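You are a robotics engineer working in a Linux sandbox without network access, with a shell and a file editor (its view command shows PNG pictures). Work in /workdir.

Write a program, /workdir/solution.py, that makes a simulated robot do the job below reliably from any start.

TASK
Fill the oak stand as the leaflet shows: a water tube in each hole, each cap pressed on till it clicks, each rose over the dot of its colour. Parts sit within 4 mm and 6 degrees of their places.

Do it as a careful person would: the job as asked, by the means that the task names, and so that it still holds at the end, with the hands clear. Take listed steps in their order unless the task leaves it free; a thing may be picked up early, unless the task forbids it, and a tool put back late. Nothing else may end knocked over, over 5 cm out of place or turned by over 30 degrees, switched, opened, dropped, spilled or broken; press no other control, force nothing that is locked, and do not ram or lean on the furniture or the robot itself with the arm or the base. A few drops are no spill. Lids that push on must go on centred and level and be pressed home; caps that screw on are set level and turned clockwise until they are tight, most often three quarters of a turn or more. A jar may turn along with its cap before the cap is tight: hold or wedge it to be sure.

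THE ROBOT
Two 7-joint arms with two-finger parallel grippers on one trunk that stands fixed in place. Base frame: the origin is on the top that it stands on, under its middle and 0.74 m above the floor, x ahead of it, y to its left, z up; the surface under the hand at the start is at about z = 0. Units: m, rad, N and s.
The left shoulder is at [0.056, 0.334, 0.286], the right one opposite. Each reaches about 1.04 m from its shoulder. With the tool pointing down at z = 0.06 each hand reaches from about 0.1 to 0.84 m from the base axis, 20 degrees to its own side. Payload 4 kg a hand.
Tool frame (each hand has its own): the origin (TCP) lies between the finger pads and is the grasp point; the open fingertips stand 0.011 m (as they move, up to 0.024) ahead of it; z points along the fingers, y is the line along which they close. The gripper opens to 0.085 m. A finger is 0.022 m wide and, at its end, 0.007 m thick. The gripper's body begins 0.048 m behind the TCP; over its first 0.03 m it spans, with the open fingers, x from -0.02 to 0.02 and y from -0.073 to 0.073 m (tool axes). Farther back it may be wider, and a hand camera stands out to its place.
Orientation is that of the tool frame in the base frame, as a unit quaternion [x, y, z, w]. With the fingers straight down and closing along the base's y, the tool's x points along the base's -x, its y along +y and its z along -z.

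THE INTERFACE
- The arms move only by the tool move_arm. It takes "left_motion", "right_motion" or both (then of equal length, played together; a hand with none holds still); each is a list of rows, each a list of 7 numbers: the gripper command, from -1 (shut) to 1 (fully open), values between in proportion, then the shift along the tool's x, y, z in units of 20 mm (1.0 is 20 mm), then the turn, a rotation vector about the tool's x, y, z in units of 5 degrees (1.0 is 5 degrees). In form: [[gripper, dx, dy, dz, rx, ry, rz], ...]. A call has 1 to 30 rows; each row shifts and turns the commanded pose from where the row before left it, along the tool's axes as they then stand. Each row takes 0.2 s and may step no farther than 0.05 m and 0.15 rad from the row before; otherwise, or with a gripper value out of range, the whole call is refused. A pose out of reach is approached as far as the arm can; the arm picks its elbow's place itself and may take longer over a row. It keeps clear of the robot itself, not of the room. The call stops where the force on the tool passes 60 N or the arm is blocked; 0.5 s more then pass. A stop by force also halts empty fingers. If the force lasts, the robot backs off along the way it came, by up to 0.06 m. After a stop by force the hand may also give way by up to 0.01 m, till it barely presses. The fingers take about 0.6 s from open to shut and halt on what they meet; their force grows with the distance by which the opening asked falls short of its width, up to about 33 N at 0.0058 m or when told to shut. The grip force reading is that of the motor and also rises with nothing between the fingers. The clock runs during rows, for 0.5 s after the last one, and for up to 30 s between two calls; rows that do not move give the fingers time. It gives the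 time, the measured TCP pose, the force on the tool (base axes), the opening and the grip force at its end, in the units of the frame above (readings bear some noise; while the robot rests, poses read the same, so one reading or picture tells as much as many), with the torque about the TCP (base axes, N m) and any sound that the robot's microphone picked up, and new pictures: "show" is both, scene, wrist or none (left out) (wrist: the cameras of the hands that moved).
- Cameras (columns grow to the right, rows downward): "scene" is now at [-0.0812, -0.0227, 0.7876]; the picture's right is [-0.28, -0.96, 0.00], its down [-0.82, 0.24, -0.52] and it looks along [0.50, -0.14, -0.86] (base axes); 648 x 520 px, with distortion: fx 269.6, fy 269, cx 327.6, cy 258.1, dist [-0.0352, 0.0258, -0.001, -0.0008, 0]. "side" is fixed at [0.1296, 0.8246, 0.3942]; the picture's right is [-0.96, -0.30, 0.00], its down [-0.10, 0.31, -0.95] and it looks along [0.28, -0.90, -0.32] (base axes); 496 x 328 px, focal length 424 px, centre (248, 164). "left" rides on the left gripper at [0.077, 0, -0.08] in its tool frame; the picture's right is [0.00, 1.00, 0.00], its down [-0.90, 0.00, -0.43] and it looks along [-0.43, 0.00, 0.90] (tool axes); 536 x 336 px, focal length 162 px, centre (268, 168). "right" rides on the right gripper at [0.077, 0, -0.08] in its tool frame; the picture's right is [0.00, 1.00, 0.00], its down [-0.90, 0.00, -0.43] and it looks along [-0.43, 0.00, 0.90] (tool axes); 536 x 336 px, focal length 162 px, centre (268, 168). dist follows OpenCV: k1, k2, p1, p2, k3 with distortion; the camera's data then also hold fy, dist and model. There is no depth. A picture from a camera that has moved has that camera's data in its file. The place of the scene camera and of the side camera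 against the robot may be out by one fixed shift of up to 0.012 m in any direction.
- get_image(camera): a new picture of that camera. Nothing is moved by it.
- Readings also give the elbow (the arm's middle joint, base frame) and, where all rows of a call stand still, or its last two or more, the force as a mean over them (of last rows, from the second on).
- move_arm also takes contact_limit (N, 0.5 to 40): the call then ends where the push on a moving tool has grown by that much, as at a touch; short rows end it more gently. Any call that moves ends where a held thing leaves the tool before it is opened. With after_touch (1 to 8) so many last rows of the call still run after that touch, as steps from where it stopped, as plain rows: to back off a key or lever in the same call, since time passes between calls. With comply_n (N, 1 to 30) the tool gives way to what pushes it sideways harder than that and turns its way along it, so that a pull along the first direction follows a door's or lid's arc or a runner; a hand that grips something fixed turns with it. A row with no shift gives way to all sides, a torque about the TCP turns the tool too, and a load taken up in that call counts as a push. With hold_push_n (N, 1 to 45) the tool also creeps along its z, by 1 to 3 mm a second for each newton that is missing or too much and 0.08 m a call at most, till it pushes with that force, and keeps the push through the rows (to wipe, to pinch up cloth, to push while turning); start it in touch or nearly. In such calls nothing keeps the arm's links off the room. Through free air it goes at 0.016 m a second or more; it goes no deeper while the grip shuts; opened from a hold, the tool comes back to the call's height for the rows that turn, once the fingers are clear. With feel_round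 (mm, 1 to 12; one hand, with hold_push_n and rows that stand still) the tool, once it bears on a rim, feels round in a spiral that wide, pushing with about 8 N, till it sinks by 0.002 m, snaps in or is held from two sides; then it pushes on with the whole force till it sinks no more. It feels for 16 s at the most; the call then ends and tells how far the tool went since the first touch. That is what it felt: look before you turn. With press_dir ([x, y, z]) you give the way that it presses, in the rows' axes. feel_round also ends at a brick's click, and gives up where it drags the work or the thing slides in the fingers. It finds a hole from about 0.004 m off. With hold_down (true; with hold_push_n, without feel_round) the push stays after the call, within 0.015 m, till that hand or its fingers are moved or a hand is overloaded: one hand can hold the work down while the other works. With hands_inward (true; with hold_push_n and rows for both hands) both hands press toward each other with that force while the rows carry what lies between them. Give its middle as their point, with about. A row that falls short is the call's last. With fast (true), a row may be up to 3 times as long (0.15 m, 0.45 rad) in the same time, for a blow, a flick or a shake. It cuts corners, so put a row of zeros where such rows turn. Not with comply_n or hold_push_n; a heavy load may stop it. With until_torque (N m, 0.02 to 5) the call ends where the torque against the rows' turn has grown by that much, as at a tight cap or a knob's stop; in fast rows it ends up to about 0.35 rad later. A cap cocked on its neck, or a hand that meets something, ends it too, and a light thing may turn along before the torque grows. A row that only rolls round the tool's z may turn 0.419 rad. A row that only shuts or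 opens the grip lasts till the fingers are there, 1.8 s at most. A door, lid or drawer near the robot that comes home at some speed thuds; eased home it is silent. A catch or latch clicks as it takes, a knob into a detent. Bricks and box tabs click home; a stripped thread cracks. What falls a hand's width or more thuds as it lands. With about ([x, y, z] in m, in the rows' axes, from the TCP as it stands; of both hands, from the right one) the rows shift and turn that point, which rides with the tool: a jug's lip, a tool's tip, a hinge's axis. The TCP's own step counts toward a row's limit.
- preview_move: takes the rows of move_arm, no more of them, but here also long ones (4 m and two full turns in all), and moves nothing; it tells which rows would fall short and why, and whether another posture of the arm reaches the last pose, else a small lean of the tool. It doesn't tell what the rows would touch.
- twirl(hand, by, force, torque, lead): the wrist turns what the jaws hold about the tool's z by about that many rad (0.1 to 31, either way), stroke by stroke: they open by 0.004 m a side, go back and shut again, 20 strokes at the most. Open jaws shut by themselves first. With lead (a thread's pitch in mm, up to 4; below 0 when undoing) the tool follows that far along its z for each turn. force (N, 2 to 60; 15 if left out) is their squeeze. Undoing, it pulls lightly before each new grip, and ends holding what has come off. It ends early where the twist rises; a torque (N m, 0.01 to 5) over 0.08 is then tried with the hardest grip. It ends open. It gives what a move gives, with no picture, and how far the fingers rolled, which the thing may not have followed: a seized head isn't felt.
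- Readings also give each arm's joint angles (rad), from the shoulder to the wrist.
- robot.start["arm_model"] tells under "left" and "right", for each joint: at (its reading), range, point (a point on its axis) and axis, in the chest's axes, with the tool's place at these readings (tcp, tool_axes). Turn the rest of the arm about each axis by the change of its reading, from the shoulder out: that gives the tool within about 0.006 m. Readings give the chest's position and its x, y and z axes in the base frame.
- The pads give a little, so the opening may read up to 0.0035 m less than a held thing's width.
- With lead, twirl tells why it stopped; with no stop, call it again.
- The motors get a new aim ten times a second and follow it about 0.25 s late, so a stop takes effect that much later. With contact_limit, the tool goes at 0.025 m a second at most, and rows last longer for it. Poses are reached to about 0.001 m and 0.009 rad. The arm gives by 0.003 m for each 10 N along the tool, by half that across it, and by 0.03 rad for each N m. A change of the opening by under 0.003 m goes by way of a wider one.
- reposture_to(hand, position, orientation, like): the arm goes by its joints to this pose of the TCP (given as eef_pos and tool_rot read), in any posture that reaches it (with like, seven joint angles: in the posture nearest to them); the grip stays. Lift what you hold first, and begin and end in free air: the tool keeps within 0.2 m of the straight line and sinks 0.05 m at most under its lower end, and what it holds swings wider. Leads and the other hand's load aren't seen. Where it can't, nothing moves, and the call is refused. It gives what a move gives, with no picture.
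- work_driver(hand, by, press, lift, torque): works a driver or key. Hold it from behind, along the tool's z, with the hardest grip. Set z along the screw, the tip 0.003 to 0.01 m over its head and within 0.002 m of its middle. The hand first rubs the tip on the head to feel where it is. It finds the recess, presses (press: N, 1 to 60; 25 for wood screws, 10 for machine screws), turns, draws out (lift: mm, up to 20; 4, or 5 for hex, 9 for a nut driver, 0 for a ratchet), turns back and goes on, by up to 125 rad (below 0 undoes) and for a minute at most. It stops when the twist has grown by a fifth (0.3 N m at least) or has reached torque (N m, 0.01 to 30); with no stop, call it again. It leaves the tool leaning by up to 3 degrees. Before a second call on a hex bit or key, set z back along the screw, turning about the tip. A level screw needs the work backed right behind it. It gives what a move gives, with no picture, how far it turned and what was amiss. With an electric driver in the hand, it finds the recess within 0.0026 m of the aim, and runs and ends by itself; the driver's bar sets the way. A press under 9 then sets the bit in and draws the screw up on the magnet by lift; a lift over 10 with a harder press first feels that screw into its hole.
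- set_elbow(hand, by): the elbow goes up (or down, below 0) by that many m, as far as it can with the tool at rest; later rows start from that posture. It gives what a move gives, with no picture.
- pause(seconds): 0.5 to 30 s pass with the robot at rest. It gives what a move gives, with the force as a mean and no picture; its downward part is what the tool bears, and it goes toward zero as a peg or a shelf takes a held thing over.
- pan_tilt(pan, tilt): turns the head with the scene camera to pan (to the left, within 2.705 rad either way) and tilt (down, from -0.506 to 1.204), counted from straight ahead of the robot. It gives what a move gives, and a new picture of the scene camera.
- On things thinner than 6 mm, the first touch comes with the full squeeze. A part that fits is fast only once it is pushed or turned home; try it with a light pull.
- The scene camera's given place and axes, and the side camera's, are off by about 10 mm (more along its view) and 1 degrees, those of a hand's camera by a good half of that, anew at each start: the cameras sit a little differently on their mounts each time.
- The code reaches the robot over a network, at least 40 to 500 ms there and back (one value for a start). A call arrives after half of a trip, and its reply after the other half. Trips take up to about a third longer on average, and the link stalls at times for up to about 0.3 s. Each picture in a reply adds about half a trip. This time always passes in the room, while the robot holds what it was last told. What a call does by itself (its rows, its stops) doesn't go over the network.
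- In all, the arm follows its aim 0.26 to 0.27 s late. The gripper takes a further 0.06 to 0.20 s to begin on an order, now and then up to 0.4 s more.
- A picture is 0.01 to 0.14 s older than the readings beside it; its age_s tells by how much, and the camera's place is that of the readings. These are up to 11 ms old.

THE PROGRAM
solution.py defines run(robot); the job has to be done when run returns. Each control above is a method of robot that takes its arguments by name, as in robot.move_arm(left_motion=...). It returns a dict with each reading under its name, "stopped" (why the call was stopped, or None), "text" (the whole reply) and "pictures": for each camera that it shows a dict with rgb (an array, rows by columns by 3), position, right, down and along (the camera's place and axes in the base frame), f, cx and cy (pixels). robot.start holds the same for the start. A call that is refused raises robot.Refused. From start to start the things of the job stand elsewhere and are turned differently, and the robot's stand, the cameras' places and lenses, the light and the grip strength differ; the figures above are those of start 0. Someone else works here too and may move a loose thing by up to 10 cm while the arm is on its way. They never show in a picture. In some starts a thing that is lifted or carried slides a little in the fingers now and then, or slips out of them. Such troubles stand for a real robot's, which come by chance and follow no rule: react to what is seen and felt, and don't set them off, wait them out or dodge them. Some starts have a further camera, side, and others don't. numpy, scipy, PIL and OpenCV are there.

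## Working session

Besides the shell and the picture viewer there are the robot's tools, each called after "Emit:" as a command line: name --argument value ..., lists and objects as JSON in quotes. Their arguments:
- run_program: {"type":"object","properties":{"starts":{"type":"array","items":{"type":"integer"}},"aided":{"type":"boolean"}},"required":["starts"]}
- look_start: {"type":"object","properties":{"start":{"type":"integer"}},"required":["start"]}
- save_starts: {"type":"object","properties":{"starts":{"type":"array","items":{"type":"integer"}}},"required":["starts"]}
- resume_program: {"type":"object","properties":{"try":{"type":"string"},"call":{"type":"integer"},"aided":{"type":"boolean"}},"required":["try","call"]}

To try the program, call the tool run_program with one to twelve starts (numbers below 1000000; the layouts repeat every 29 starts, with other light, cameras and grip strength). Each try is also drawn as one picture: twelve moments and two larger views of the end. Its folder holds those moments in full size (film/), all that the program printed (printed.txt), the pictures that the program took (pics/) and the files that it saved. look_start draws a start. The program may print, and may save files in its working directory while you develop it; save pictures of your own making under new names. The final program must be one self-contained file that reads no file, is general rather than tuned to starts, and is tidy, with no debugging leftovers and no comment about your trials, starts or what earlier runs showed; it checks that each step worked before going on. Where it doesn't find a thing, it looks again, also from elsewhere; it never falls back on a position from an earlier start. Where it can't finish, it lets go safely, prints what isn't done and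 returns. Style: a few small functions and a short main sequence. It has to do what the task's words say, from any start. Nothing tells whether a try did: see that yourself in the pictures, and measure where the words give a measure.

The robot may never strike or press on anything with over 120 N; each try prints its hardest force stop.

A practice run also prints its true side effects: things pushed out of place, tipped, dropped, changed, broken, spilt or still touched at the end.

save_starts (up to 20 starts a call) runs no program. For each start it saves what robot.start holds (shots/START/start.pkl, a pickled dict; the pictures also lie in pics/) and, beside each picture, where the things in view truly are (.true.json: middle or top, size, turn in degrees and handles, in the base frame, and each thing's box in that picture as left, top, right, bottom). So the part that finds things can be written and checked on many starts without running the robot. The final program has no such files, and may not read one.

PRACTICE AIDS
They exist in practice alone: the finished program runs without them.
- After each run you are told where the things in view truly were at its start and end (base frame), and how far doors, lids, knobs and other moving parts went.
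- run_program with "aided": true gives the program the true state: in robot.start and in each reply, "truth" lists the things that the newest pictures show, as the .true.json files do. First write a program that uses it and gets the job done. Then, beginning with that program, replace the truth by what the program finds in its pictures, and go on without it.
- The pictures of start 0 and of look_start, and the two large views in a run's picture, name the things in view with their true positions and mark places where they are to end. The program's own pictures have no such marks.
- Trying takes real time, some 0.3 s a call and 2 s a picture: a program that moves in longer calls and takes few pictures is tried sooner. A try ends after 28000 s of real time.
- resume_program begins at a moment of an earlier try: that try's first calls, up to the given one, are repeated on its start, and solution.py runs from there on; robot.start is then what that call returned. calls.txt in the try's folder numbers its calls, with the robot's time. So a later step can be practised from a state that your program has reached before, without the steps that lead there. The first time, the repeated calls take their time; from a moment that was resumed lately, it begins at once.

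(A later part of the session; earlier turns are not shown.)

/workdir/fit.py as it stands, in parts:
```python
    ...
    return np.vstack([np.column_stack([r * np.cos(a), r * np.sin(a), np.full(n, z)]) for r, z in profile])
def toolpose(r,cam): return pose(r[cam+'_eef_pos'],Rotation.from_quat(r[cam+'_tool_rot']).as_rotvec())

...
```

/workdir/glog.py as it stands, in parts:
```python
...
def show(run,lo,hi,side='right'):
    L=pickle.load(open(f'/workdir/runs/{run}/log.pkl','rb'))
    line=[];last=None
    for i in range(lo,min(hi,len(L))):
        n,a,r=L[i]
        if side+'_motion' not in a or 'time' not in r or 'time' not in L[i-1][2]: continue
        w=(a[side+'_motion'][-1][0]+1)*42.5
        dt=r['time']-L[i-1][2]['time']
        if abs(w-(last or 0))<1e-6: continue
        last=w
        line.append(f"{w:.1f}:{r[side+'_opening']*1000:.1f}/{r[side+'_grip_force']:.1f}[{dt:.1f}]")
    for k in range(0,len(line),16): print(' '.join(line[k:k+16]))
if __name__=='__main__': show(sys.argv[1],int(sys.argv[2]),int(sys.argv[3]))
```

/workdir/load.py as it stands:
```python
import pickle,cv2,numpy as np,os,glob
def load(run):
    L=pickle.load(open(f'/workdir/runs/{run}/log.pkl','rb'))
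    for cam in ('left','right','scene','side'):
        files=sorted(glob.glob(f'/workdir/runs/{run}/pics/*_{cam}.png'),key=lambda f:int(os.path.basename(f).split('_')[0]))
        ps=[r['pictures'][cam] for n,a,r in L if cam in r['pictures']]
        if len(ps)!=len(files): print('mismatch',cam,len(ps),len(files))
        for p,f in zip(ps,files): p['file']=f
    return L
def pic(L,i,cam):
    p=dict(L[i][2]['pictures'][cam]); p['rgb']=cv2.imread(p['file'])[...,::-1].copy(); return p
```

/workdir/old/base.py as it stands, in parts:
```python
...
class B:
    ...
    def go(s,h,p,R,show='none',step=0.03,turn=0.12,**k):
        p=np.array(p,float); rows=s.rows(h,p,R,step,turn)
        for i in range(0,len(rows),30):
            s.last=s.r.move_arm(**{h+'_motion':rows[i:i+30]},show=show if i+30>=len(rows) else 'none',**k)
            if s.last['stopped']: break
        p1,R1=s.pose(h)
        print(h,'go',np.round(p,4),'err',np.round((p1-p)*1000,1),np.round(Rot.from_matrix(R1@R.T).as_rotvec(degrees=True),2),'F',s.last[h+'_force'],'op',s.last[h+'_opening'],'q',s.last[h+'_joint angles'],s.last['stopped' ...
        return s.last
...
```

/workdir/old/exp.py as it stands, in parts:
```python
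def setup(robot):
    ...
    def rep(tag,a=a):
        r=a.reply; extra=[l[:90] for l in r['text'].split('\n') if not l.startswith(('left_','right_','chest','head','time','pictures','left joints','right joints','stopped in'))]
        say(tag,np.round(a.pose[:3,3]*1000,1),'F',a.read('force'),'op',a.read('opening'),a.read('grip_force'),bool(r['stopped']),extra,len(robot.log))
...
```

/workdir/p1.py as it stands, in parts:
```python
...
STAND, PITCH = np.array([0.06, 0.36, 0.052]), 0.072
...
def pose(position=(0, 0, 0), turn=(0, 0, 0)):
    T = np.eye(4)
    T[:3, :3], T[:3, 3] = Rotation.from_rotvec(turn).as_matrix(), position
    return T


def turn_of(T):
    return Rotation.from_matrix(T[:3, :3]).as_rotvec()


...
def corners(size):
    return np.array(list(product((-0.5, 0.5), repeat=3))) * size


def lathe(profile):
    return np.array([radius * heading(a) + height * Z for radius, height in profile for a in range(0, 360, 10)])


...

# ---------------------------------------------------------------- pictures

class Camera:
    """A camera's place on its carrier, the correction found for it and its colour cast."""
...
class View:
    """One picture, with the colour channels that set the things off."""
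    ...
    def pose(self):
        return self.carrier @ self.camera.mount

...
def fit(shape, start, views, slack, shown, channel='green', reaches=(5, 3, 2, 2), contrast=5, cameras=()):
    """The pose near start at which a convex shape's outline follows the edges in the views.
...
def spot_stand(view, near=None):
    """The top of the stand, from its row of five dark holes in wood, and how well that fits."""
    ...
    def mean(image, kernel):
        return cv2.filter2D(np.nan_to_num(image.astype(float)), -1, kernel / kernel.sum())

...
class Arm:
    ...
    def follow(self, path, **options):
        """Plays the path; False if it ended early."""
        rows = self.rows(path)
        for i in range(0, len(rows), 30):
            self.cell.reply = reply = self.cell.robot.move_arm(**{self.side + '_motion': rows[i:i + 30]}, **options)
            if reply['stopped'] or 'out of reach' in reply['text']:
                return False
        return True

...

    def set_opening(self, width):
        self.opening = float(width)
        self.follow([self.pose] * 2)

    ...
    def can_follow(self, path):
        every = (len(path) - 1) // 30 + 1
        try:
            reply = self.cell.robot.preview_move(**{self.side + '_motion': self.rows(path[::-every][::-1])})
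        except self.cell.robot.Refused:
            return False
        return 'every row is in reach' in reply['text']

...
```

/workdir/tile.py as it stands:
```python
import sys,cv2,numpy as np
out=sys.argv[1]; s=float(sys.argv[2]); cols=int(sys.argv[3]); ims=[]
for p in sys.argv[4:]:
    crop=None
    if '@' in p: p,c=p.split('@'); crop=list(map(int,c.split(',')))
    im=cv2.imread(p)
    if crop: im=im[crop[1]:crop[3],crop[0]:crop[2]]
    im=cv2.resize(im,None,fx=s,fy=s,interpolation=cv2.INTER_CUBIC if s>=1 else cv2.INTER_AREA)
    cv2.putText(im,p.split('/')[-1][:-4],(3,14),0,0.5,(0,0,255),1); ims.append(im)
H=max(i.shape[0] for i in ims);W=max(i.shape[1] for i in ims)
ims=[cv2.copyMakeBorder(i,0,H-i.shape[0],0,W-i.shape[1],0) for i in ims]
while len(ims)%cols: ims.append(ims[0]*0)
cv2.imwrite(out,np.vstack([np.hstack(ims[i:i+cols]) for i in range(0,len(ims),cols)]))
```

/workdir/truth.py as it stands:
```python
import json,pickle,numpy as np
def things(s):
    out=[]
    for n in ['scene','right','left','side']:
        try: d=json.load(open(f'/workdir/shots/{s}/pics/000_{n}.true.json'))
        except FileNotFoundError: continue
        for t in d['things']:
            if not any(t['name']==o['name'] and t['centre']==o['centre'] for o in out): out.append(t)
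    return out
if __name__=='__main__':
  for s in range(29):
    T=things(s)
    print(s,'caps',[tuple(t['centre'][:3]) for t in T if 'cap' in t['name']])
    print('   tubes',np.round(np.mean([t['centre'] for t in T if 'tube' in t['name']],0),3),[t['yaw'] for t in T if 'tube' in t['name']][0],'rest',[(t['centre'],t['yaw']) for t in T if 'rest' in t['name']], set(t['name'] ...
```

```bash
cd /workdir; cat > calls.py <<'E'
import sys,numpy as np
from load import load
from p1 import *
def show(run,lo=0,hi=99999):
    L=load(run)
    for i,(n,a,r) in enumerate(L):
        if not lo<=i<hi: continue
        if n=='preview_move':
            print(i,'preview',list(a)[0][0],len(list(a.values())[0]),r['text'].replace('\n',' | ')[:230]); continue
        if n!='move_arm': print(i,n,a); continue
        s='left' if 'left_motion' in a else 'right'
        T=pose(r[s+'_eef_pos'],Rotation.from_quat(r[s+'_tool_rot']).as_rotvec())
        extra=[l[:120] for l in r['text'].split('\n') if not l.startswith(('left_','right_','chest','head','time','pictures','left joints','right joints'))]
        print(i,s[0],len(a[s+'_motion']),'t%.0f'%r['time'],np.round(T[:3,3]*1000,1),'yaw %.0f tilt %.0f'%(np.degrees(np.arctan2(-T[0,1],T[1,1])),np.degrees(np.arcsin(T[2,0]))),'q7 %.2f'%r[s+'_joint angles'][6],'op %.1f/%.1f'%(r[s+'_opening']*1000,r[s+'_grip_force']),'F',r[s+'_force'],[p['file'][-13:-4] for p in r['pictures'].values()] or '',extra or '')
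if __name__=='__main__': show(sys.argv[1],*map(int,sys.argv[2:]))
E
python calls.py 019_start19 | cut -c1-300 | head -70
```

```text
0 start {}
1 preview r 13 every row is in reach
2 r 13 t4 [ 301.1 -459.7  320. ] yaw -45 tilt 0 q7 2.87 op 85.2/0.0 F [0.0, 0.2, 0.7]  
3 preview l 13 every row is in reach
4 l 13 t7 [225.2  43.8 220. ] yaw 0 tilt 15 q7 1.70 op 85.5/0.1 F [0.9, 0.8, 0.3]  
5 l 1 t8 [225.5  44.1 220.4] yaw -0 tilt 15 q7 1.70 op 85.5/0.0 F [0.5, -0.6, -0.1] ['/006_left'] 
6 preview l 6 left hand would fall short: row 3, 4, 5, 6 (row 3: joint 1 at its end (1 is at the shoulder); short by 0.009 m and 0.07 rad; another posture of the arm reaches the last pose)
7 preview l 25 left hand would fall short: row 8, 9, 10, 11, 12, 13, 14, 15, 16, 17, 18, 19, 20, 21, 22, 23, 24, 25 (row 8: joint 1, 7 at its end (1 is at the shoulder); short by 0.002 m and 0.209 rad; another posture of the arm reaches the last
8 preview l 9 left hand would fall short: row 6, 7, 8, 9 (row 6: joint 1 at its end (1 is at the shoulder); short by 0.009 m and 0.0 rad; another posture of the arm reaches the last pose)
9 preview l 26 left hand would fall short: row 8, 9, 10, 11, 12, 13, 14, 15, 16, 17, 18, 19 (row 8: joint 1, 7 at its end (1 is at the shoulder); short by 0.003 m and 0.157 rad; another posture of the arm reaches the last pose)
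10 preview l 6 left hand would fall short: row 2, 3, 4, 5, 6 (row 2: joint 1 at its end (1 is at the shoulder); short by 0.032 m and 0.105 rad; another posture of the arm reaches the last pose)
11 preview l 25 left hand would fall short: row 4, 5, 6, 7, 8, 9, 10, 11, 12, 13, 14, 15, 16, 17, 18, 19, 20, 21, 22, 23, 24, 25 (row 4: joint 1 at its end (1 is at the shoulder); short by 0.004 m and 0.279 rad; another posture of the arm reaches
12 preview l 9 left hand would fall short: row 3, 4, 5, 6, 7, 8, 9 (row 3: joint 1 at its end (1 is at the shoulder); short by 0.013 m and 0.035 rad; another posture of the arm reaches the last pose)
13 preview l 26 left hand would fall short: row 7, 8, 9, 10, 11, 12, 13, 14, 15, 16, 17, 18, 19, 20, 21, 22, 23, 24, 25, 26 (row 7: joint 1, 7 at its end (1 is at the shoulder); short by 0.002 m and 0.07 rad; another posture of the arm reaches th
14 preview l 8 left hand would fall short: row 2, 3, 4, 5, 6, 7, 8 (row 2: joint 1 at its end (1 is at the shoulder); short by 0.03 m and 0.052 rad; another posture of the arm reaches the last pose)
15 preview l 25 left hand would fall short: row 3, 4, 5, 6, 7, 8, 9, 10, 11, 12, 13, 14, 15, 16, 17, 18, 19, 20, 21, 22, 23, 24, 25 (row 3: joint 1 at its end (1 is at the shoulder); short by 0.006 m and 0.209 rad; another posture of the arm reac
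16 preview l 11 left hand would fall short: row 3, 4, 5, 6, 7, 8, 9, 10, 11 (row 3: joint 1 at its end (1 is at the shoulder); short by 0.013 m and 0.017 rad; another posture of the arm reaches the last pose)
17 preview l 26 left hand would fall short: row 5, 6, 7, 8, 9, 10, 11, 12, 13, 14, 15, 16, 17, 18, 19, 20, 21, 22, 23, 24, 25, 26 (row 5: joint 1 at its end (1 is at the shoulder); short by 0.004 m and 0.122 rad; another posture of the arm reache
18 preview l 5 left hand would fall short: row 3, 4, 5 (row 3: joint 1 at its end (1 is at the shoulder); short by 0.021 m and 0.017 rad; another posture of the arm reaches the last pose)
19 preview l 25 left hand would fall short: row 19, 20, 21, 22, 23, 24, 25 (row 19: joint 1, 7 at its end (1 is at the shoulder); short by 0.002 m and 0.209 rad; another posture of the arm reaches the last pose)
20 preview l 8 left hand would fall short: row 6, 7, 8 (row 6: joint 1 at its end (1 is at the shoulder); short by 0.022 m and 0.0 rad; another posture of the arm reaches the last pose)
21 preview l 26 left hand would fall short: row 20, 21, 22, 23, 24, 25, 26 (row 20: joint 1, 7 at its end (1 is at the shoulder); short by 0.001 m and 0.209 rad; another posture of the arm reaches the last pose)
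22 preview l 6 left hand would fall short: row 2, 3, 4, 5, 6 (row 2: joint 1 at its end (1 is at the shoulder); short by 0.031 m and 0.0 rad; another posture of the arm reaches the last pose)
23 preview l 25 left hand would fall short: row 4, 5, 6, 7, 8, 9, 10, 11, 12, 13, 14, 15, 16, 17, 18, 19, 20, 21, 22, 23, 24, 25 (row 4: joint 1 at its end (1 is at the shoulder); short by 0.004 m and 0.192 rad; another posture of the arm reaches
24 preview l 9 left hand would fall short: row 3, 4, 5, 6, 7, 8, 9 (row 3: joint 1 at its end (1 is at the shoulder); short by 0.014 m and 0.0 rad; another posture of the arm reaches the last pose)
25 preview l 26 left hand would fall short: row 9, 10, 11, 12, 13, 14, 15, 16, 17, 18, 19, 20, 21, 22, 23, 24, 25, 26 (row 9: joint 1 at its end (1 is at the shoulder); short by 0.004 m and 0.14 rad; another posture of the arm reaches the last po
26 preview l 8 left hand would fall short: row 2, 3, 4, 5, 6, 7, 8 (row 2: joint 1 at its end (1 is at the shoulder); short by 0.03 m and 0.0 rad; another posture of the arm reaches the last pose)
27 preview l 25 left hand would fall short: row 3, 4, 5, 6, 7, 8, 9, 10, 11, 12, 13, 14, 15, 16, 17, 18, 19, 20, 21, 22, 23, 24, 25 (row 3: joint 1 at its end (1 is at the shoulder); short by 0.006 m and 0.192 rad; another posture of the arm reac
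28 preview l 11 left hand would fall short: row 3, 4, 5, 6, 7, 8, 9, 10, 11 (row 3: joint 1 at its end (1 is at the shoulder); short by 0.013 m and 0.0 rad; another posture of the arm reaches the last pose)
29 preview l 26 left hand would fall short: row 5, 6, 7, 8, 9, 10, 11, 12, 13, 14, 15, 16, 17, 18, 19, 20, 21, 22, 23, 24, 25, 26 (row 5: joint 1 at its end (1 is at the shoulder); short by 0.004 m and 0.14 rad; another posture of the arm reaches
30 preview l 6 left hand would fall short: row 5, 6 (row 5: joint 1 at its end (1 is at the shoulder); short by 0.021 m and 0.0 rad; another posture of the arm reaches the last pose)
31 preview l 25 left hand would fall short: row 19, 20, 21, 22, 23, 24, 25 (row 19: joint 1, 7 at its end (1 is at the shoulder); short by 0.002 m and 0.14 rad; another posture of the arm reaches the last pose)
32 preview l 9 left hand would fall short: row 8, 9 (row 8: joint 1 at its end (1 is at the shoulder); short by 0.011 m and 0.0 rad; another posture of the arm reaches the last pose)
33 preview l 26 left hand would fall short: row 20, 21, 22, 23, 24, 25, 26 (row 20: joint 1, 7 at its end (1 is at the shoulder); short by 0.002 m and 0.209 rad; another posture of the arm reaches the last pose)
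34 preview l 6 left hand would fall short: row 2, 3, 4, 5, 6 (row 2: joint 1 at its end (1 is at the shoulder); short by 0.03 m and 0.105 rad; another posture of the arm reaches the last pose)
35 preview l 25 left hand would fall short: row 4, 5, 6, 7, 8, 9, 10, 11, 12, 13, 14, 15, 16, 17, 18, 19, 20, 21, 22, 23, 24, 25 (row 4: joint 1 at its end (1 is at the shoulder); short by 0.003 m and 0.14 rad; another posture of the arm reaches 
36 preview l 9 left hand would fall short: row 3, 4, 5, 6, 7, 8 (row 3: joint 1 at its end (1 is at the shoulder); short by 0.016 m and 0.052 rad; another posture of the arm reaches the last pose)
37 preview l 26 left hand would fall short: row 9, 10, 11, 12, 13, 14, 15, 16, 17, 18, 19, 20, 21, 22, 23, 24, 25, 26 (row 9: joint 1 at its end (1 is at the shoulder); short by 0.004 m and 0.279 rad; another posture of the arm reaches the last p
38 preview l 16 left hand would fall short: row 10, 14, 15, 16 (row 10: joint 1 at its end (1 is at the shoulder); short by 0.002 m and 0.07 rad; another posture of the arm reaches the last pose)
39 preview l 19 left hand would fall short: row 7, 8, 9, 10, 11, 12, 13, 14, 15, 16, 17, 18, 19 (row 7: joint 1, 7 at its end (1 is at the shoulder); short by 0.001 m and 0.07 rad; another posture of the arm reaches the last pose)
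40 preview l 19 left hand would fall short: row 17, 18, 19 (row 17: joint 1 at its end (1 is at the shoulder); short by 0.033 m and 0.0 rad; another posture of the arm reaches the last pose)
41 preview l 21 left hand would fall short: row 9, 10, 11, 12, 13, 14, 15, 16, 17, 18, 19, 20, 21 (row 9: joint 1, 7 at its end (1 is at the shoulder); short by 0.002 m and 0.279 rad; another posture of the arm reaches the last pose)
42 preview l 16 left hand would fall short: row 3, 4, 5, 7, 8, 10, 14, 15, 16 (row 3: joint 1 at its end (1 is at the shoulder); short by 0.005 m and 0.105 rad; another posture of the arm reaches the last pose)
43 preview l 19 left hand would fall short: row 3, 4, 5, 6, 7, 8, 9, 10, 11, 12, 13, 14, 15, 16, 17, 18, 19 (row 3: joint 1 at its end (1 is at the shoulder); short by 0.004 m and 0.209 rad; another posture of the arm reaches the last pose)
44 preview l 19 left hand would fall short: row 7, 10, 11, 13, 15, 16, 17, 18, 19 (row 7: joint 1 at its end (1 is at the shoulder); short by 0.003 m and 0.07 rad; another posture of the arm reaches the last pose)
45 preview l 21 left hand would fall short: row 7, 8, 9, 10, 11, 12, 13, 14, 15, 16, 17, 18, 19, 20, 21 (row 7: joint 1, 7 at its end (1 is at the shoulder); short by 0.002 m and 0.07 rad; another posture of the arm reaches the last pose)
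46 preview l 16 left hand would fall short: row 2, 3, 4, 5, 6, 7, 8, 9, 10, 12, 14, 15, 16 (row 2: joint 1 at its end (1 is at the shoulder); short by 0.005 m and 0.052 rad; another posture of the arm reaches the last pose)
47 preview l 19 left hand would fall short: row 2, 3, 4, 5, 6, 7, 8, 9, 10, 11, 12, 13, 14, 15, 16, 17, 18, 19 (row 2: joint 1 at its end (1 is at the shoulder); short by 0.006 m and 0.209 rad; another posture of the arm reaches the last pose)
48 preview l 19 left hand would fall short: row 5, 6, 7, 8, 9, 10, 11, 13, 15, 16, 17, 18, 19 (row 5: joint 1 at its end (1 is at the shoulder); short by 0.011 m and 0.105 rad; another posture of the arm reaches the last pose)
49 preview l 21 left hand would fall short: row 5, 6, 7, 8, 9, 10, 11, 12, 13, 14, 15, 16, 17, 18, 19, 20, 21 (row 5: joint 1 at its end (1 is at the shoulder); short by 0.008 m and 0.279 rad; another posture of the arm reaches the last pose)
50 preview l 16 left hand would fall short: row 3, 4, 5, 6, 7, 8, 11, 13, 14, 15, 16 (row 3: joint 1 at its end (1 is at the shoulder); short by 0.003 m and 0.105 rad; another posture of the arm reaches the last pose)
51 preview l 19 left hand would fall short: row 3, 4, 5, 6, 7, 8, 9, 10, 11, 12, 13, 14, 15, 16, 17, 18, 19 (row 3: joint 1 at its end (1 is at the shoulder); short by 0.002 m and 0.279 rad; another posture of the arm reaches the last pose)
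52 preview l 19 left hand would fall short: row 6, 7, 8, 9, 11, 13, 15, 16, 17, 18, 19 (row 6: joint 1 at its end (1 is at the shoulder); short by 0.003 m and 0.122 rad; another posture of the arm reaches the last pose)
53 preview l 21 left hand would fall short: row 7, 8, 9, 10, 11, 12, 13, 14, 15, 16, 17, 18, 19, 20, 21 (row 7: joint 1, 7 at its end (1 is at the shoulder); short by 0.003 m and 0.209 rad; another posture of the arm reaches the last pose)
54 preview l 16 left hand would fall short: row 2, 3, 4, 5, 6, 7, 8, 9, 11, 13, 14, 15, 16 (row 2: joint 1 at its end (1 is at the shoulder); short by 0.003 m and 0.07 rad; another posture of the arm reaches the last pose)
55 preview l 19 left hand would fall short: row 2, 3, 4, 5, 6, 7, 8, 9, 10, 11, 12, 13, 14, 15, 16, 17, 18, 19 (row 2: joint 1 at its end (1 is at the shoulder); short by 0.003 m and 0.209 rad; another posture of the arm reaches the last pose)
56 preview l 19 left hand would fall short: row 5, 6, 7, 8, 9, 10, 11, 13, 15, 16, 17, 18, 19 (row 5: joint 1 at its end (1 is at the shoulder); short by 0.006 m and 0.105 rad; another posture of the arm reaches the last pose)
57 preview l 21 left hand would fall short: row 5, 6, 7, 8, 9, 10, 11, 12, 13, 14, 15, 16, 17, 18, 19, 20, 21 (row 5: joint 1 at its end (1 is at the shoulder); short by 0.005 m and 0.262 rad; another posture of the arm reaches the last pose)
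58 preview l 16 left hand would fall short: row 2, 3, 4, 5, 6, 7, 8, 9, 10, 11, 13, 14, 15, 16 (row 2: joint 1 at its end (1 is at the shoulder); short by 0.008 m and 0.087 rad; another posture of the arm reaches the last pose)
59 preview l 19 left hand would fall short: row 2, 3, 4, 5, 6, 7, 8, 9, 10, 11, 12, 13, 14, 15, 16, 17, 18, 19 (row 2: joint 1 at its end (1 is at the shoulder); short by 0.008 m and 0.279 rad; another posture of the arm reaches the last pose)
60 preview l 19 left hand would fall short: row 4, 5, 6, 7, 8, 9, 10, 11, 13, 15, 16, 17, 18, 19 (row 4: joint 1 at its end (1 is at the shoulder); short by 0.011 m and 0.122 rad; another posture of the arm reaches the last pose)
61 preview l 21 left hand would fall short: row 4, 5, 6, 7, 8, 9, 10, 11, 12, 13, 14, 15, 16, 17, 18, 19, 20, 21 (row 4: joint 1 at its end (1 is at the shoulder); short by 0.008 m and 0.262 rad; another posture of the arm reaches the last pose)
62 preview l 16 every row is in reach
63 l 16 t23 [207.7  43.2 130.7] yaw 90 tilt 15 q7 -0.23 op 85.5/0.1 F [-0.2, 0.1, 0.7]  
64 l 1 t24 [207.8  43.4 130.9] yaw 90 tilt 15 q7 -0.23 op 85.5/0.1 F [0.1, 0.0, 0.1] ['/068_left'] 
65 preview l 15 left hand would fall short: row 13, 14 (row 13: joint 1 at its end (1 is at the shoulder); short by 0.002 m and 0.105 rad; another posture of the arm reaches the last pose)
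66 preview l 19 left hand would fall short: row 15, 16, 17, 18, 19 (row 15: joint 1, 7 at its end (1 is at the shoulder); short by 0.002 m and 0.279 rad; another posture of the arm reaches the last pose)
67 preview l 20 every row is in reach
68 l 20 t29 [184.5  43.6 208.6] yaw -180 tilt -0 q7 -0.83 op 85.5/0.1 F [0.5, 0.2, 0.7]  
69 l 1 t30 [184.2  43.5 208.7] yaw -180 tilt 0 q7 -0.83 op 85.5/0.1 F [0.2, 0.2, -0.2] ['/074_left'] 
```

```bash
cd /workdir; python - <<'E'
from load import *
np.set_printoptions(precision=2,suppress=True,linewidth=200)
for run in ('019_start19','019_start8','019_start14'):
    L=load(run); print(run, np.array(L[0][2]['left_joint angles']),np.array(L[0][2]['right_joint angles']))
    for i,(n,a,r) in enumerate(L):
        if n=='move_arm':
            s='left' if 'left_motion' in a else 'right'
            if len(a[s+'_motion'])>1: print(i,s[0],np.array(r[s+'_eef_pos']),np.array(r[s+'_joint angles']),'elbow',np.array(r[s+'_elbow']),r['stopped'] or '')
    print('failed previews',sum(n=='preview_move' and not r.get('every row is in reach') for n,a,r in L), set(str(r.get('every row is in reach')) for n,a,r in L if n=='preview_move'))
E
```

```text
019_start19 [ 2.16 -0.75  1.36  1.69  0.73  1.63  2.32] [ 0.15  0.42 -0.54  1.53  0.22  1.25  2.42]
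2 r [ 0.3  -0.46  0.32] [-0.54 -0.07 -0.03  1.89 -0.01  1.33  2.87] elbow [ 0.03 -0.32  0.71] 
4 l [0.23 0.04 0.22] [ 3.06 -0.63  1.75  1.9   0.39  1.22  1.7 ] elbow [0.3  0.33 0.63] 
63 l [0.21 0.04 0.13] [ 3.06 -0.48  1.88  2.4   0.81  0.46 -0.23] elbow [0.25 0.33 0.66] 
68 l [0.18 0.04 0.21] [ 2.14  0.23  1.18  2.09 -0.26  0.98 -0.83] elbow [0.01 0.24 0.69] 
71 l [0.23 0.04 0.12] [ 1.75  0.47  0.96  2.18 -0.56  0.76 -0.42] elbow [0.03 0.14 0.66] 
74 l [0.21 0.04 0.13] [ 2.05  0.68  1.43  2.19 -0.81  1.02 -1.73] elbow [-0.05  0.09  0.61] 
77 l [0.3  0.46 0.32] [ 1.08  0.4   2.1   1.92 -0.35  1.44 -2.83] elbow [0.15 0.19 0.67] 
79 r [ 0.23 -0.1   0.22] [ 0.14  0.28 -0.76  1.97 -0.02  1.13  2.25] elbow [ 0.17 -0.32  0.69] 
82 r [ 0.19 -0.1   0.13] [ 0.43  0.29 -0.74  2.29  0.33  0.66  1.73] elbow [ 0.17 -0.29  0.69] 
85 r [ 0.21 -0.09  0.13] [ 0.7   0.26 -0.35  2.28  0.15  0.63  0.4 ] elbow [ 0.14 -0.27  0.69] 
88 r [ 0.19 -0.1   0.21] [ 0.74  0.04 -0.34  2.17  0.02  0.92 -1.09] elbow [ 0.08 -0.32  0.7 ] 
91 r [ 0.22 -0.1   0.12] [ 0.73  0.29 -0.27  2.27  0.13  0.6  -1.09] elbow [ 0.15 -0.25  0.69] 
94 r [ 0.21 -0.1   0.13] [ 1.06  0.22  0.07  2.3  -0.03  0.62 -2.55] elbow [ 0.11 -0.25  0.7 ] 
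97 r [ 0.3  -0.46  0.32] [-2.   -0.24 -1.19  1.87 -0.23  1.38 -3.06] elbow [ 0.1  -0.23  0.69] 
99 l [0.24 0.1  0.24] [ 1.58  0.86  1.72  1.88 -0.71  1.9  -2.81] elbow [0.07 0.01 0.56] 
102 l [0.42 0.2  0.3 ] [ 1.31  0.73  1.79  1.68 -0.72  1.64 -2.64] elbow [0.15 0.06 0.59] 
105 l [0.29 0.42 0.24] [ 0.74  0.65  1.55  1.93 -0.32  1.51 -2.16] elbow [0.26 0.16 0.62] 
108 l [0.3  0.46 0.32] [ 0.87  0.6   2.13  1.91 -0.49  1.57 -2.59] elbow [0.23 0.15 0.63] 
110 r [ 0.24 -0.1   0.24] [-1.63 -0.86 -1.47  1.83 -0.72  1.89 -2.81] elbow [ 0.07 -0.01  0.55] 
113 r [ 0.43 -0.2   0.3 ] [-1.92 -0.75 -1.41  1.62 -0.73  1.64 -2.63] elbow [ 0.15 -0.05  0.59] 
116 r [ 0.29 -0.42  0.24] [-2.5  -0.68 -1.64  1.86 -0.33  1.53 -2.13] elbow [ 0.27 -0.16  0.61] 
119 r [ 0.3  -0.46  0.32] [-2.37 -0.61 -1.08  1.87 -0.52  1.58 -2.57] elbow [ 0.23 -0.15  0.63] 
failed previews 80 {'', 'None'}
019_start8 [-0.67  0.46 -1.46  1.6   0.46  1.5   2.33] [ 0.13  0.38 -0.56  1.43  0.2   1.39  2.44]
2 r [ 0.3  -0.46  0.32] [-0.55 -0.07 -0.04  1.89 -0.01  1.33  2.86] elbow [ 0.03 -0.32  0.71] 
4 l [ 0.14 -0.    0.22] [ 0.3   0.52 -1.19  1.87  0.25  1.11  1.58] elbow [0.26 0.28 0.65] 
13 l [ 0.11 -0.01  0.13] [ 0.34  0.82 -1.09  1.97  0.26  0.89  1.65] elbow [0.35 0.24 0.58] 
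20 l [ 0.12 -0.07  0.13] [ 1.17  0.36 -0.28  2.16  0.15  0.37  0.02] elbow [0.12 0.2  0.68] 
23 l [ 0.1  -0.14  0.21] [ 1.32  0.52 -0.03  1.52 -0.26  1.17 -1.23] elbow [0.12 0.13 0.65] 
26 l [ 0.13 -0.07  0.12] [ 1.41  0.48  0.04  1.9  -0.03  0.77 -1.36] elbow [0.09 0.14 0.66] 
29 l [ 0.12 -0.07  0.13] [ 1.76  0.48  0.46  1.93 -0.29  0.79 -2.72] elbow [0.03 0.13 0.66] 
32 l [0.3  0.46 0.32] [ 1.15  0.38  2.12  1.92 -0.32  1.44 -2.88] elbow [0.14 0.19 0.67] 
34 r [ 0.13 -0.14  0.22] [-0.07  0.01 -0.93  2.21 -0.21  1.11  2.39] elbow [ 0.05 -0.34  0.71] 
37 r [ 0.1  -0.14  0.13] [ 0.16  0.29 -0.97  2.44  0.    0.65  2.02] elbow [ 0.18 -0.32  0.69] 
40 r [ 0.11 -0.14  0.13] [ 0.72  0.1  -0.59  2.5   0.1   0.56  0.18] elbow [ 0.09 -0.31  0.7 ] 
43 r [ 0.09 -0.14  0.21] [ 0.35 -0.24 -0.81  2.33 -0.21  0.99 -1.03] elbow [-0.03 -0.37  0.69] 
46 r [ 0.13 -0.14  0.12] [ 0.55  0.17 -0.71  2.5   0.23  0.52 -1.46] elbow [ 0.12 -0.3   0.7 ] 
49 r [ 0.12 -0.14  0.13] [ 0.79  0.09 -0.52  2.5   0.08  0.57 -2.94] elbow [ 0.09 -0.31  0.71] 
52 r [ 0.3  -0.46  0.32] [-2.02 -0.24 -1.2   1.86 -0.23  1.38 -3.06] elbow [ 0.1  -0.23  0.69] 
54 l [0.15 0.1  0.24] [ 1.88  0.84  1.88  2.07 -0.68  1.88 -2.87] elbow [-0.02  0.02  0.56] 
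57 l [0.34 0.2  0.3 ] [ 1.67  0.64  2.01  1.9  -0.58  1.55 -2.7 ] elbow [0.05 0.07 0.62] 
60 l [0.19 0.42 0.24] [ 1.02  0.23  1.59  2.17  0.02  1.34 -2.53] elbow [0.13 0.25 0.69] 
63 l [0.3  0.46 0.32] [ 0.98  0.49  2.09  1.91 -0.41  1.5  -2.72] elbow [0.19 0.17 0.65] 
65 r [ 0.15 -0.1   0.24] [-1.34 -0.85 -1.31  2.02 -0.69  1.88 -2.85] elbow [-0.02 -0.02  0.56] 
68 r [ 0.33 -0.2   0.3 ] [-1.57 -0.67 -1.19  1.85 -0.61  1.57 -2.68] elbow [ 0.05 -0.06  0.61] 
71 r [ 0.2  -0.42  0.24] [-2.33 -0.39 -1.59  2.11 -0.09  1.35 -2.32] elbow [ 0.17 -0.2   0.67] 
74 r [ 0.3  -0.46  0.32] [-2.27 -0.5  -1.13  1.86 -0.45  1.51 -2.71] elbow [ 0.19 -0.16  0.65] 
failed previews 33 {'', 'None'}
019_start14 [ 0.21  0.62 -0.53  1.14  0.3   1.45  2.45] [-0.72  0.49 -1.33  1.41  0.47  1.61  2.57]
2 r [ 0.3  -0.46  0.32] [-1.96  0.39 -1.88  1.87  0.38  1.41  2.35] elbow [-0.01 -0.47  0.68] 
4 l [ 0.29 -0.06  0.22] [ 0.52  0.62 -0.63  1.45  0.13  1.31  2.01] elbow [0.27 0.21 0.63] 
7 l [ 0.26 -0.06  0.13] [ 0.75  0.59 -0.51  1.77  0.35  0.88  1.72] elbow [0.23 0.18 0.64] 
10 l [ 0.27 -0.06  0.13] [ 0.99  0.53 -0.11  1.77  0.07  0.84  0.44] elbow [0.18 0.16 0.65] 
13 l [ 0.25 -0.06  0.21] [ 1.31  0.41  0.27  1.69 -0.12  1.07 -1.  ] elbow [0.11 0.17 0.68] 
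16 l [ 0.29 -0.06  0.12] [ 1.19  0.56  0.24  1.76 -0.17  0.84 -0.88] elbow [0.15 0.12 0.64] 
19 l [ 0.27 -0.06  0.13] [ 1.52  0.59  0.68  1.79 -0.46  0.92 -2.21] elbow [0.08 0.09 0.63] 
22 l [0.3  0.46 0.32] [ 1.01  0.48  2.13  1.92 -0.41  1.5  -2.72] elbow [0.18 0.17 0.66] 
24 r [ 0.29 -0.2   0.22] [-0.53  0.46 -1.25  1.97  0.27  1.24  2.29] elbow [ 0.21 -0.43  0.67] 
27 r [ 0.26 -0.2   0.13] [-0.34  0.34 -1.1   2.38  0.49  0.67  2.  ] elbow [ 0.18 -0.38  0.68] 
30 r [ 0.27 -0.2   0.13] [-0.01  0.23 -0.65  2.37  0.25  0.6   0.74] elbow [ 0.15 -0.34  0.7 ] 
33 r [ 0.25 -0.2   0.21] [-0.2  -0.06 -0.72  2.25 -0.06  0.94 -0.5 ] elbow [ 0.03 -0.33  0.7 ] 
36 r [ 0.29 -0.2   0.12] [-0.05  0.3  -0.67  2.34  0.33  0.59 -0.88] elbow [ 0.18 -0.34  0.69] 
39 r [ 0.27 -0.2   0.13] [ 0.27  0.18 -0.32  2.38  0.1   0.59 -2.23] elbow [ 0.13 -0.31  0.7 ] 
42 r [ 0.3  -0.46  0.32] [-2.03 -0.24 -1.22  1.86 -0.23  1.38 -3.06] elbow [ 0.1  -0.23  0.69] 
44 l [0.3  0.1  0.24] [ 1.38  0.84  1.55  1.72 -0.73  1.88 -2.85] elbow [0.13 0.02 0.56] 
47 l [0.49 0.2  0.3 ] [ 1.1   0.76  1.61  1.48 -0.76  1.66 -2.71] elbow [0.21 0.07 0.59] 
50 l [0.35 0.42 0.24] [ 0.61  0.74  1.43  1.73 -0.4   1.62 -2.21] elbow [0.3  0.17 0.59] 
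53 l [0.3  0.46 0.32] [ 0.88  0.59  2.14  1.92 -0.49  1.57 -2.58] elbow [0.23 0.15 0.63] 
55 r [ 0.3  -0.1   0.24] [-1.83 -0.86 -1.62  1.66 -0.73  1.89 -2.84] elbow [ 0.13 -0.01  0.56] 
58 r [ 0.49 -0.2   0.3 ] [-2.12 -0.78 -1.57  1.43 -0.78  1.68 -2.69] elbow [ 0.21 -0.07  0.58] 
61 r [ 0.35 -0.42  0.24] [-2.6  -0.78 -1.72  1.68 -0.42  1.63 -2.16] elbow [ 0.31 -0.16  0.58] 
64 r [ 0.3  -0.46  0.32] [-2.37 -0.61 -1.09  1.87 -0.53  1.58 -2.57] elbow [ 0.23 -0.16  0.63] 
failed previews 23 {''}
```

View /workdir/runs/019_start19/film.png

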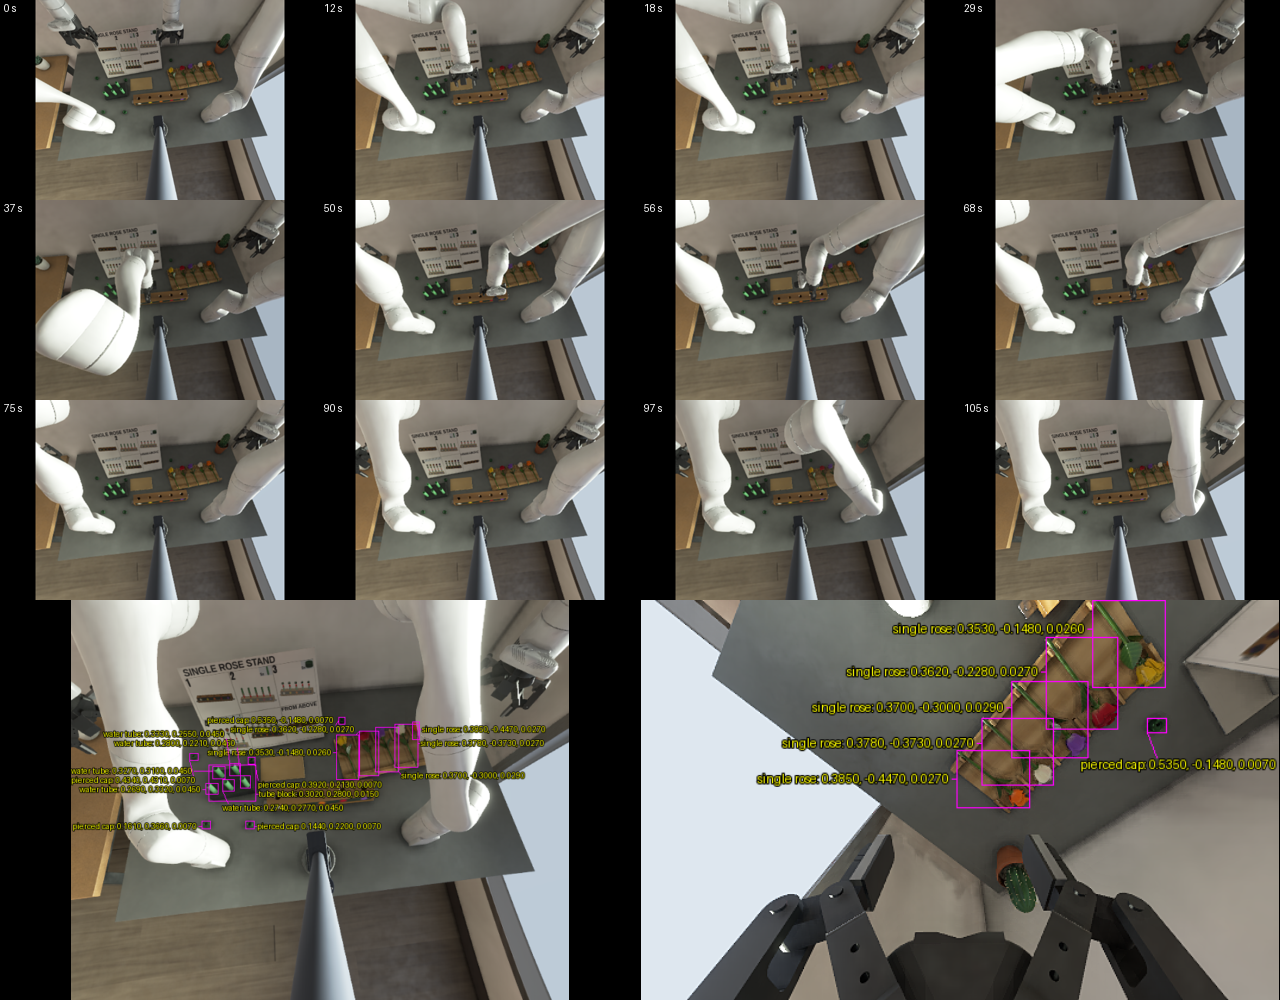

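```bash
cd /workdir; cat > off.py <<'E'
from p1 import *
from load import *
from truth import things
import time
np.set_printoptions(precision=2,suppress=True,linewidth=190)
def tool(r,s): return pose(r[s+'_eef_pos'],Rotation.from_quat(r[s+'_tool_rot']).as_rotvec())
def views_of(run):
    L=load(run); cams={s:Camera(pic(L,0,s),tool(L[0][2],s)) for s in ('left','right')}
    V=[]
    for i,(n,a,r) in enumerate(L):
        for s in cams:
            if n=='move_arm' and s in r['pictures']:
                v=View(pic(L,i,s),cams[s],tool(r,s)); v.i=i; v.side=s; v.file=r['pictures'][s]['file']; V.append(v)
    p=pic(L,0,'scene')
    return L,cams,V,spot_stand(View(p,Camera(p)))[0]
def calib(cams,V,rough):
    T=max((spot_stand(v,rough) for v in V if v.pose[2,3]>0.26),key=lambda t:t[1])[0]
    return fit(corners(STAND)-Z*STAND[2]/2,T,V,(0.02,0.02,0,0,0,0.1),(-1e-4,1),'wood',(12,8,5,3,2,2),12,list(cams.values()))
if __name__=='__main__':
  for s in (8,14,19,26):
    L,cams,V,rough=views_of(f'019_start{s}')
    t=time.time(); T,sh=calib(cams,V,rough)
    print(s,len(V),T[:3,3]*1000,np.degrees(turn_of(T)[2]),sh,round(time.time()-t,1))
    for c in cams.values(): print('  ',c.error[:3]*1000,np.degrees(c.error[3:]),c.tint)
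    for side in cams:
        W=[v for v in V if v.side==side]
        E=[]
        for t in things(s):
            c=np.array(t['centre'])
            if 'tube' in t['name']:
                P,q=fit(lathe([(0.0085,0),(0.0085,0.08)]),pose(c-Z*0.04),W,(.01,.01,.01,0,0,0),(0.03,1),reaches=(3,2,2))
                E.append((P[:3,3]+Z*0.04-c)*1000)
        print('  tubes',side,np.mean(E,0),np.std(E,0))
E
python off.py; python tile.py v/a.png 0.75 4 $(ls runs/019_start8/pics/*_left.png | tail -n +2) $(ls runs/019_start8/pics/*_right.png | tail -n +2)
```

```text
8 18 [115.03 -79.77  52.  ] -0.012659854756949897 [1.   0.78 0.87 1.   0.91 0.77 0.97 0.85 0.65 0.99 0.87 1.   1.   0.   0.39 1.   0.07 0.78] 2.3
   [ 1.29 -1.66  5.27] [-0.58 -0.5   0.35] [1.   1.01 0.99]
   [ 1.51 -1.62 -5.8 ] [ 0.03 -0.61 -0.24] [0.97 1.02 1.01]
  tubes left [0.4  0.08 0.24] [0.29 0.4  0.35]
  tubes right [-1.25 -3.54  2.13] [1.   3.65 2.45]
14 18 [ 265.03 -129.75   52.  ] -0.033943694629966145 [0.93 0.66 0.63 1.   0.74 0.66 0.99 0.87 0.56 1.   0.85 0.99 0.84 0.   0.22 1.   0.01 0.86] 2.1
   [-4.62 -3.51 -0.71] [-0.33 -0.23  0.54] [1.03 1.   0.97]
   [2.77 3.24 5.16] [ 0.44 -0.25  0.68] [1.01 1.01 0.97]
  tubes left [-0.02  0.22  0.84] [0.12 0.6  0.34]
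  tubes right [-0.69 -1.    0.29] [0.25 1.13 1.36]
19 17 [215.02 -29.78  52.  ] -0.024603100474222955 [0.99 0.75 0.98 0.93 0.74 0.98 0.79 0.65 0.95 0.93 0.87 0.99 0.   0.5  0.96 0.1  0.73] 2.2
   [ 2.83 -1.6   1.46] [0.66 0.07 0.43] [1.1  1.02 0.89]
   [ -1.59   0.13 -11.2 ] [-0.18  0.69 -0.09] [1.04 1.02 0.94]
  tubes left [-0.06 -0.53  0.26] [0.29 0.3  0.19]
  tubes right [ 0.2  -0.15  0.46] [0.28 0.68 0.2 ]
26 18 [ 164.99 -180.14   52.  ] 0.03298019693939073 [1.   1.   0.65 1.   0.89 0.94 0.99 1.   1.   1.   0.89 0.65 1.   0.   0.15 1.   0.06 1.  ] 2.1
   [-1.45 -0.56 -3.05] [ 0.01  0.38 -0.64] [0.98 1.01 1.02]
   [-1.81 -1.39 -1.07] [ 0.44 -0.03 -1.12] [0.95 1.02 1.03]
  tubes left [-0.24  0.4  -0.32] [0.3  0.49 0.36]
  tubes right [-0.61 -0.09  0.39] [0.31 0.26 0.21]
```

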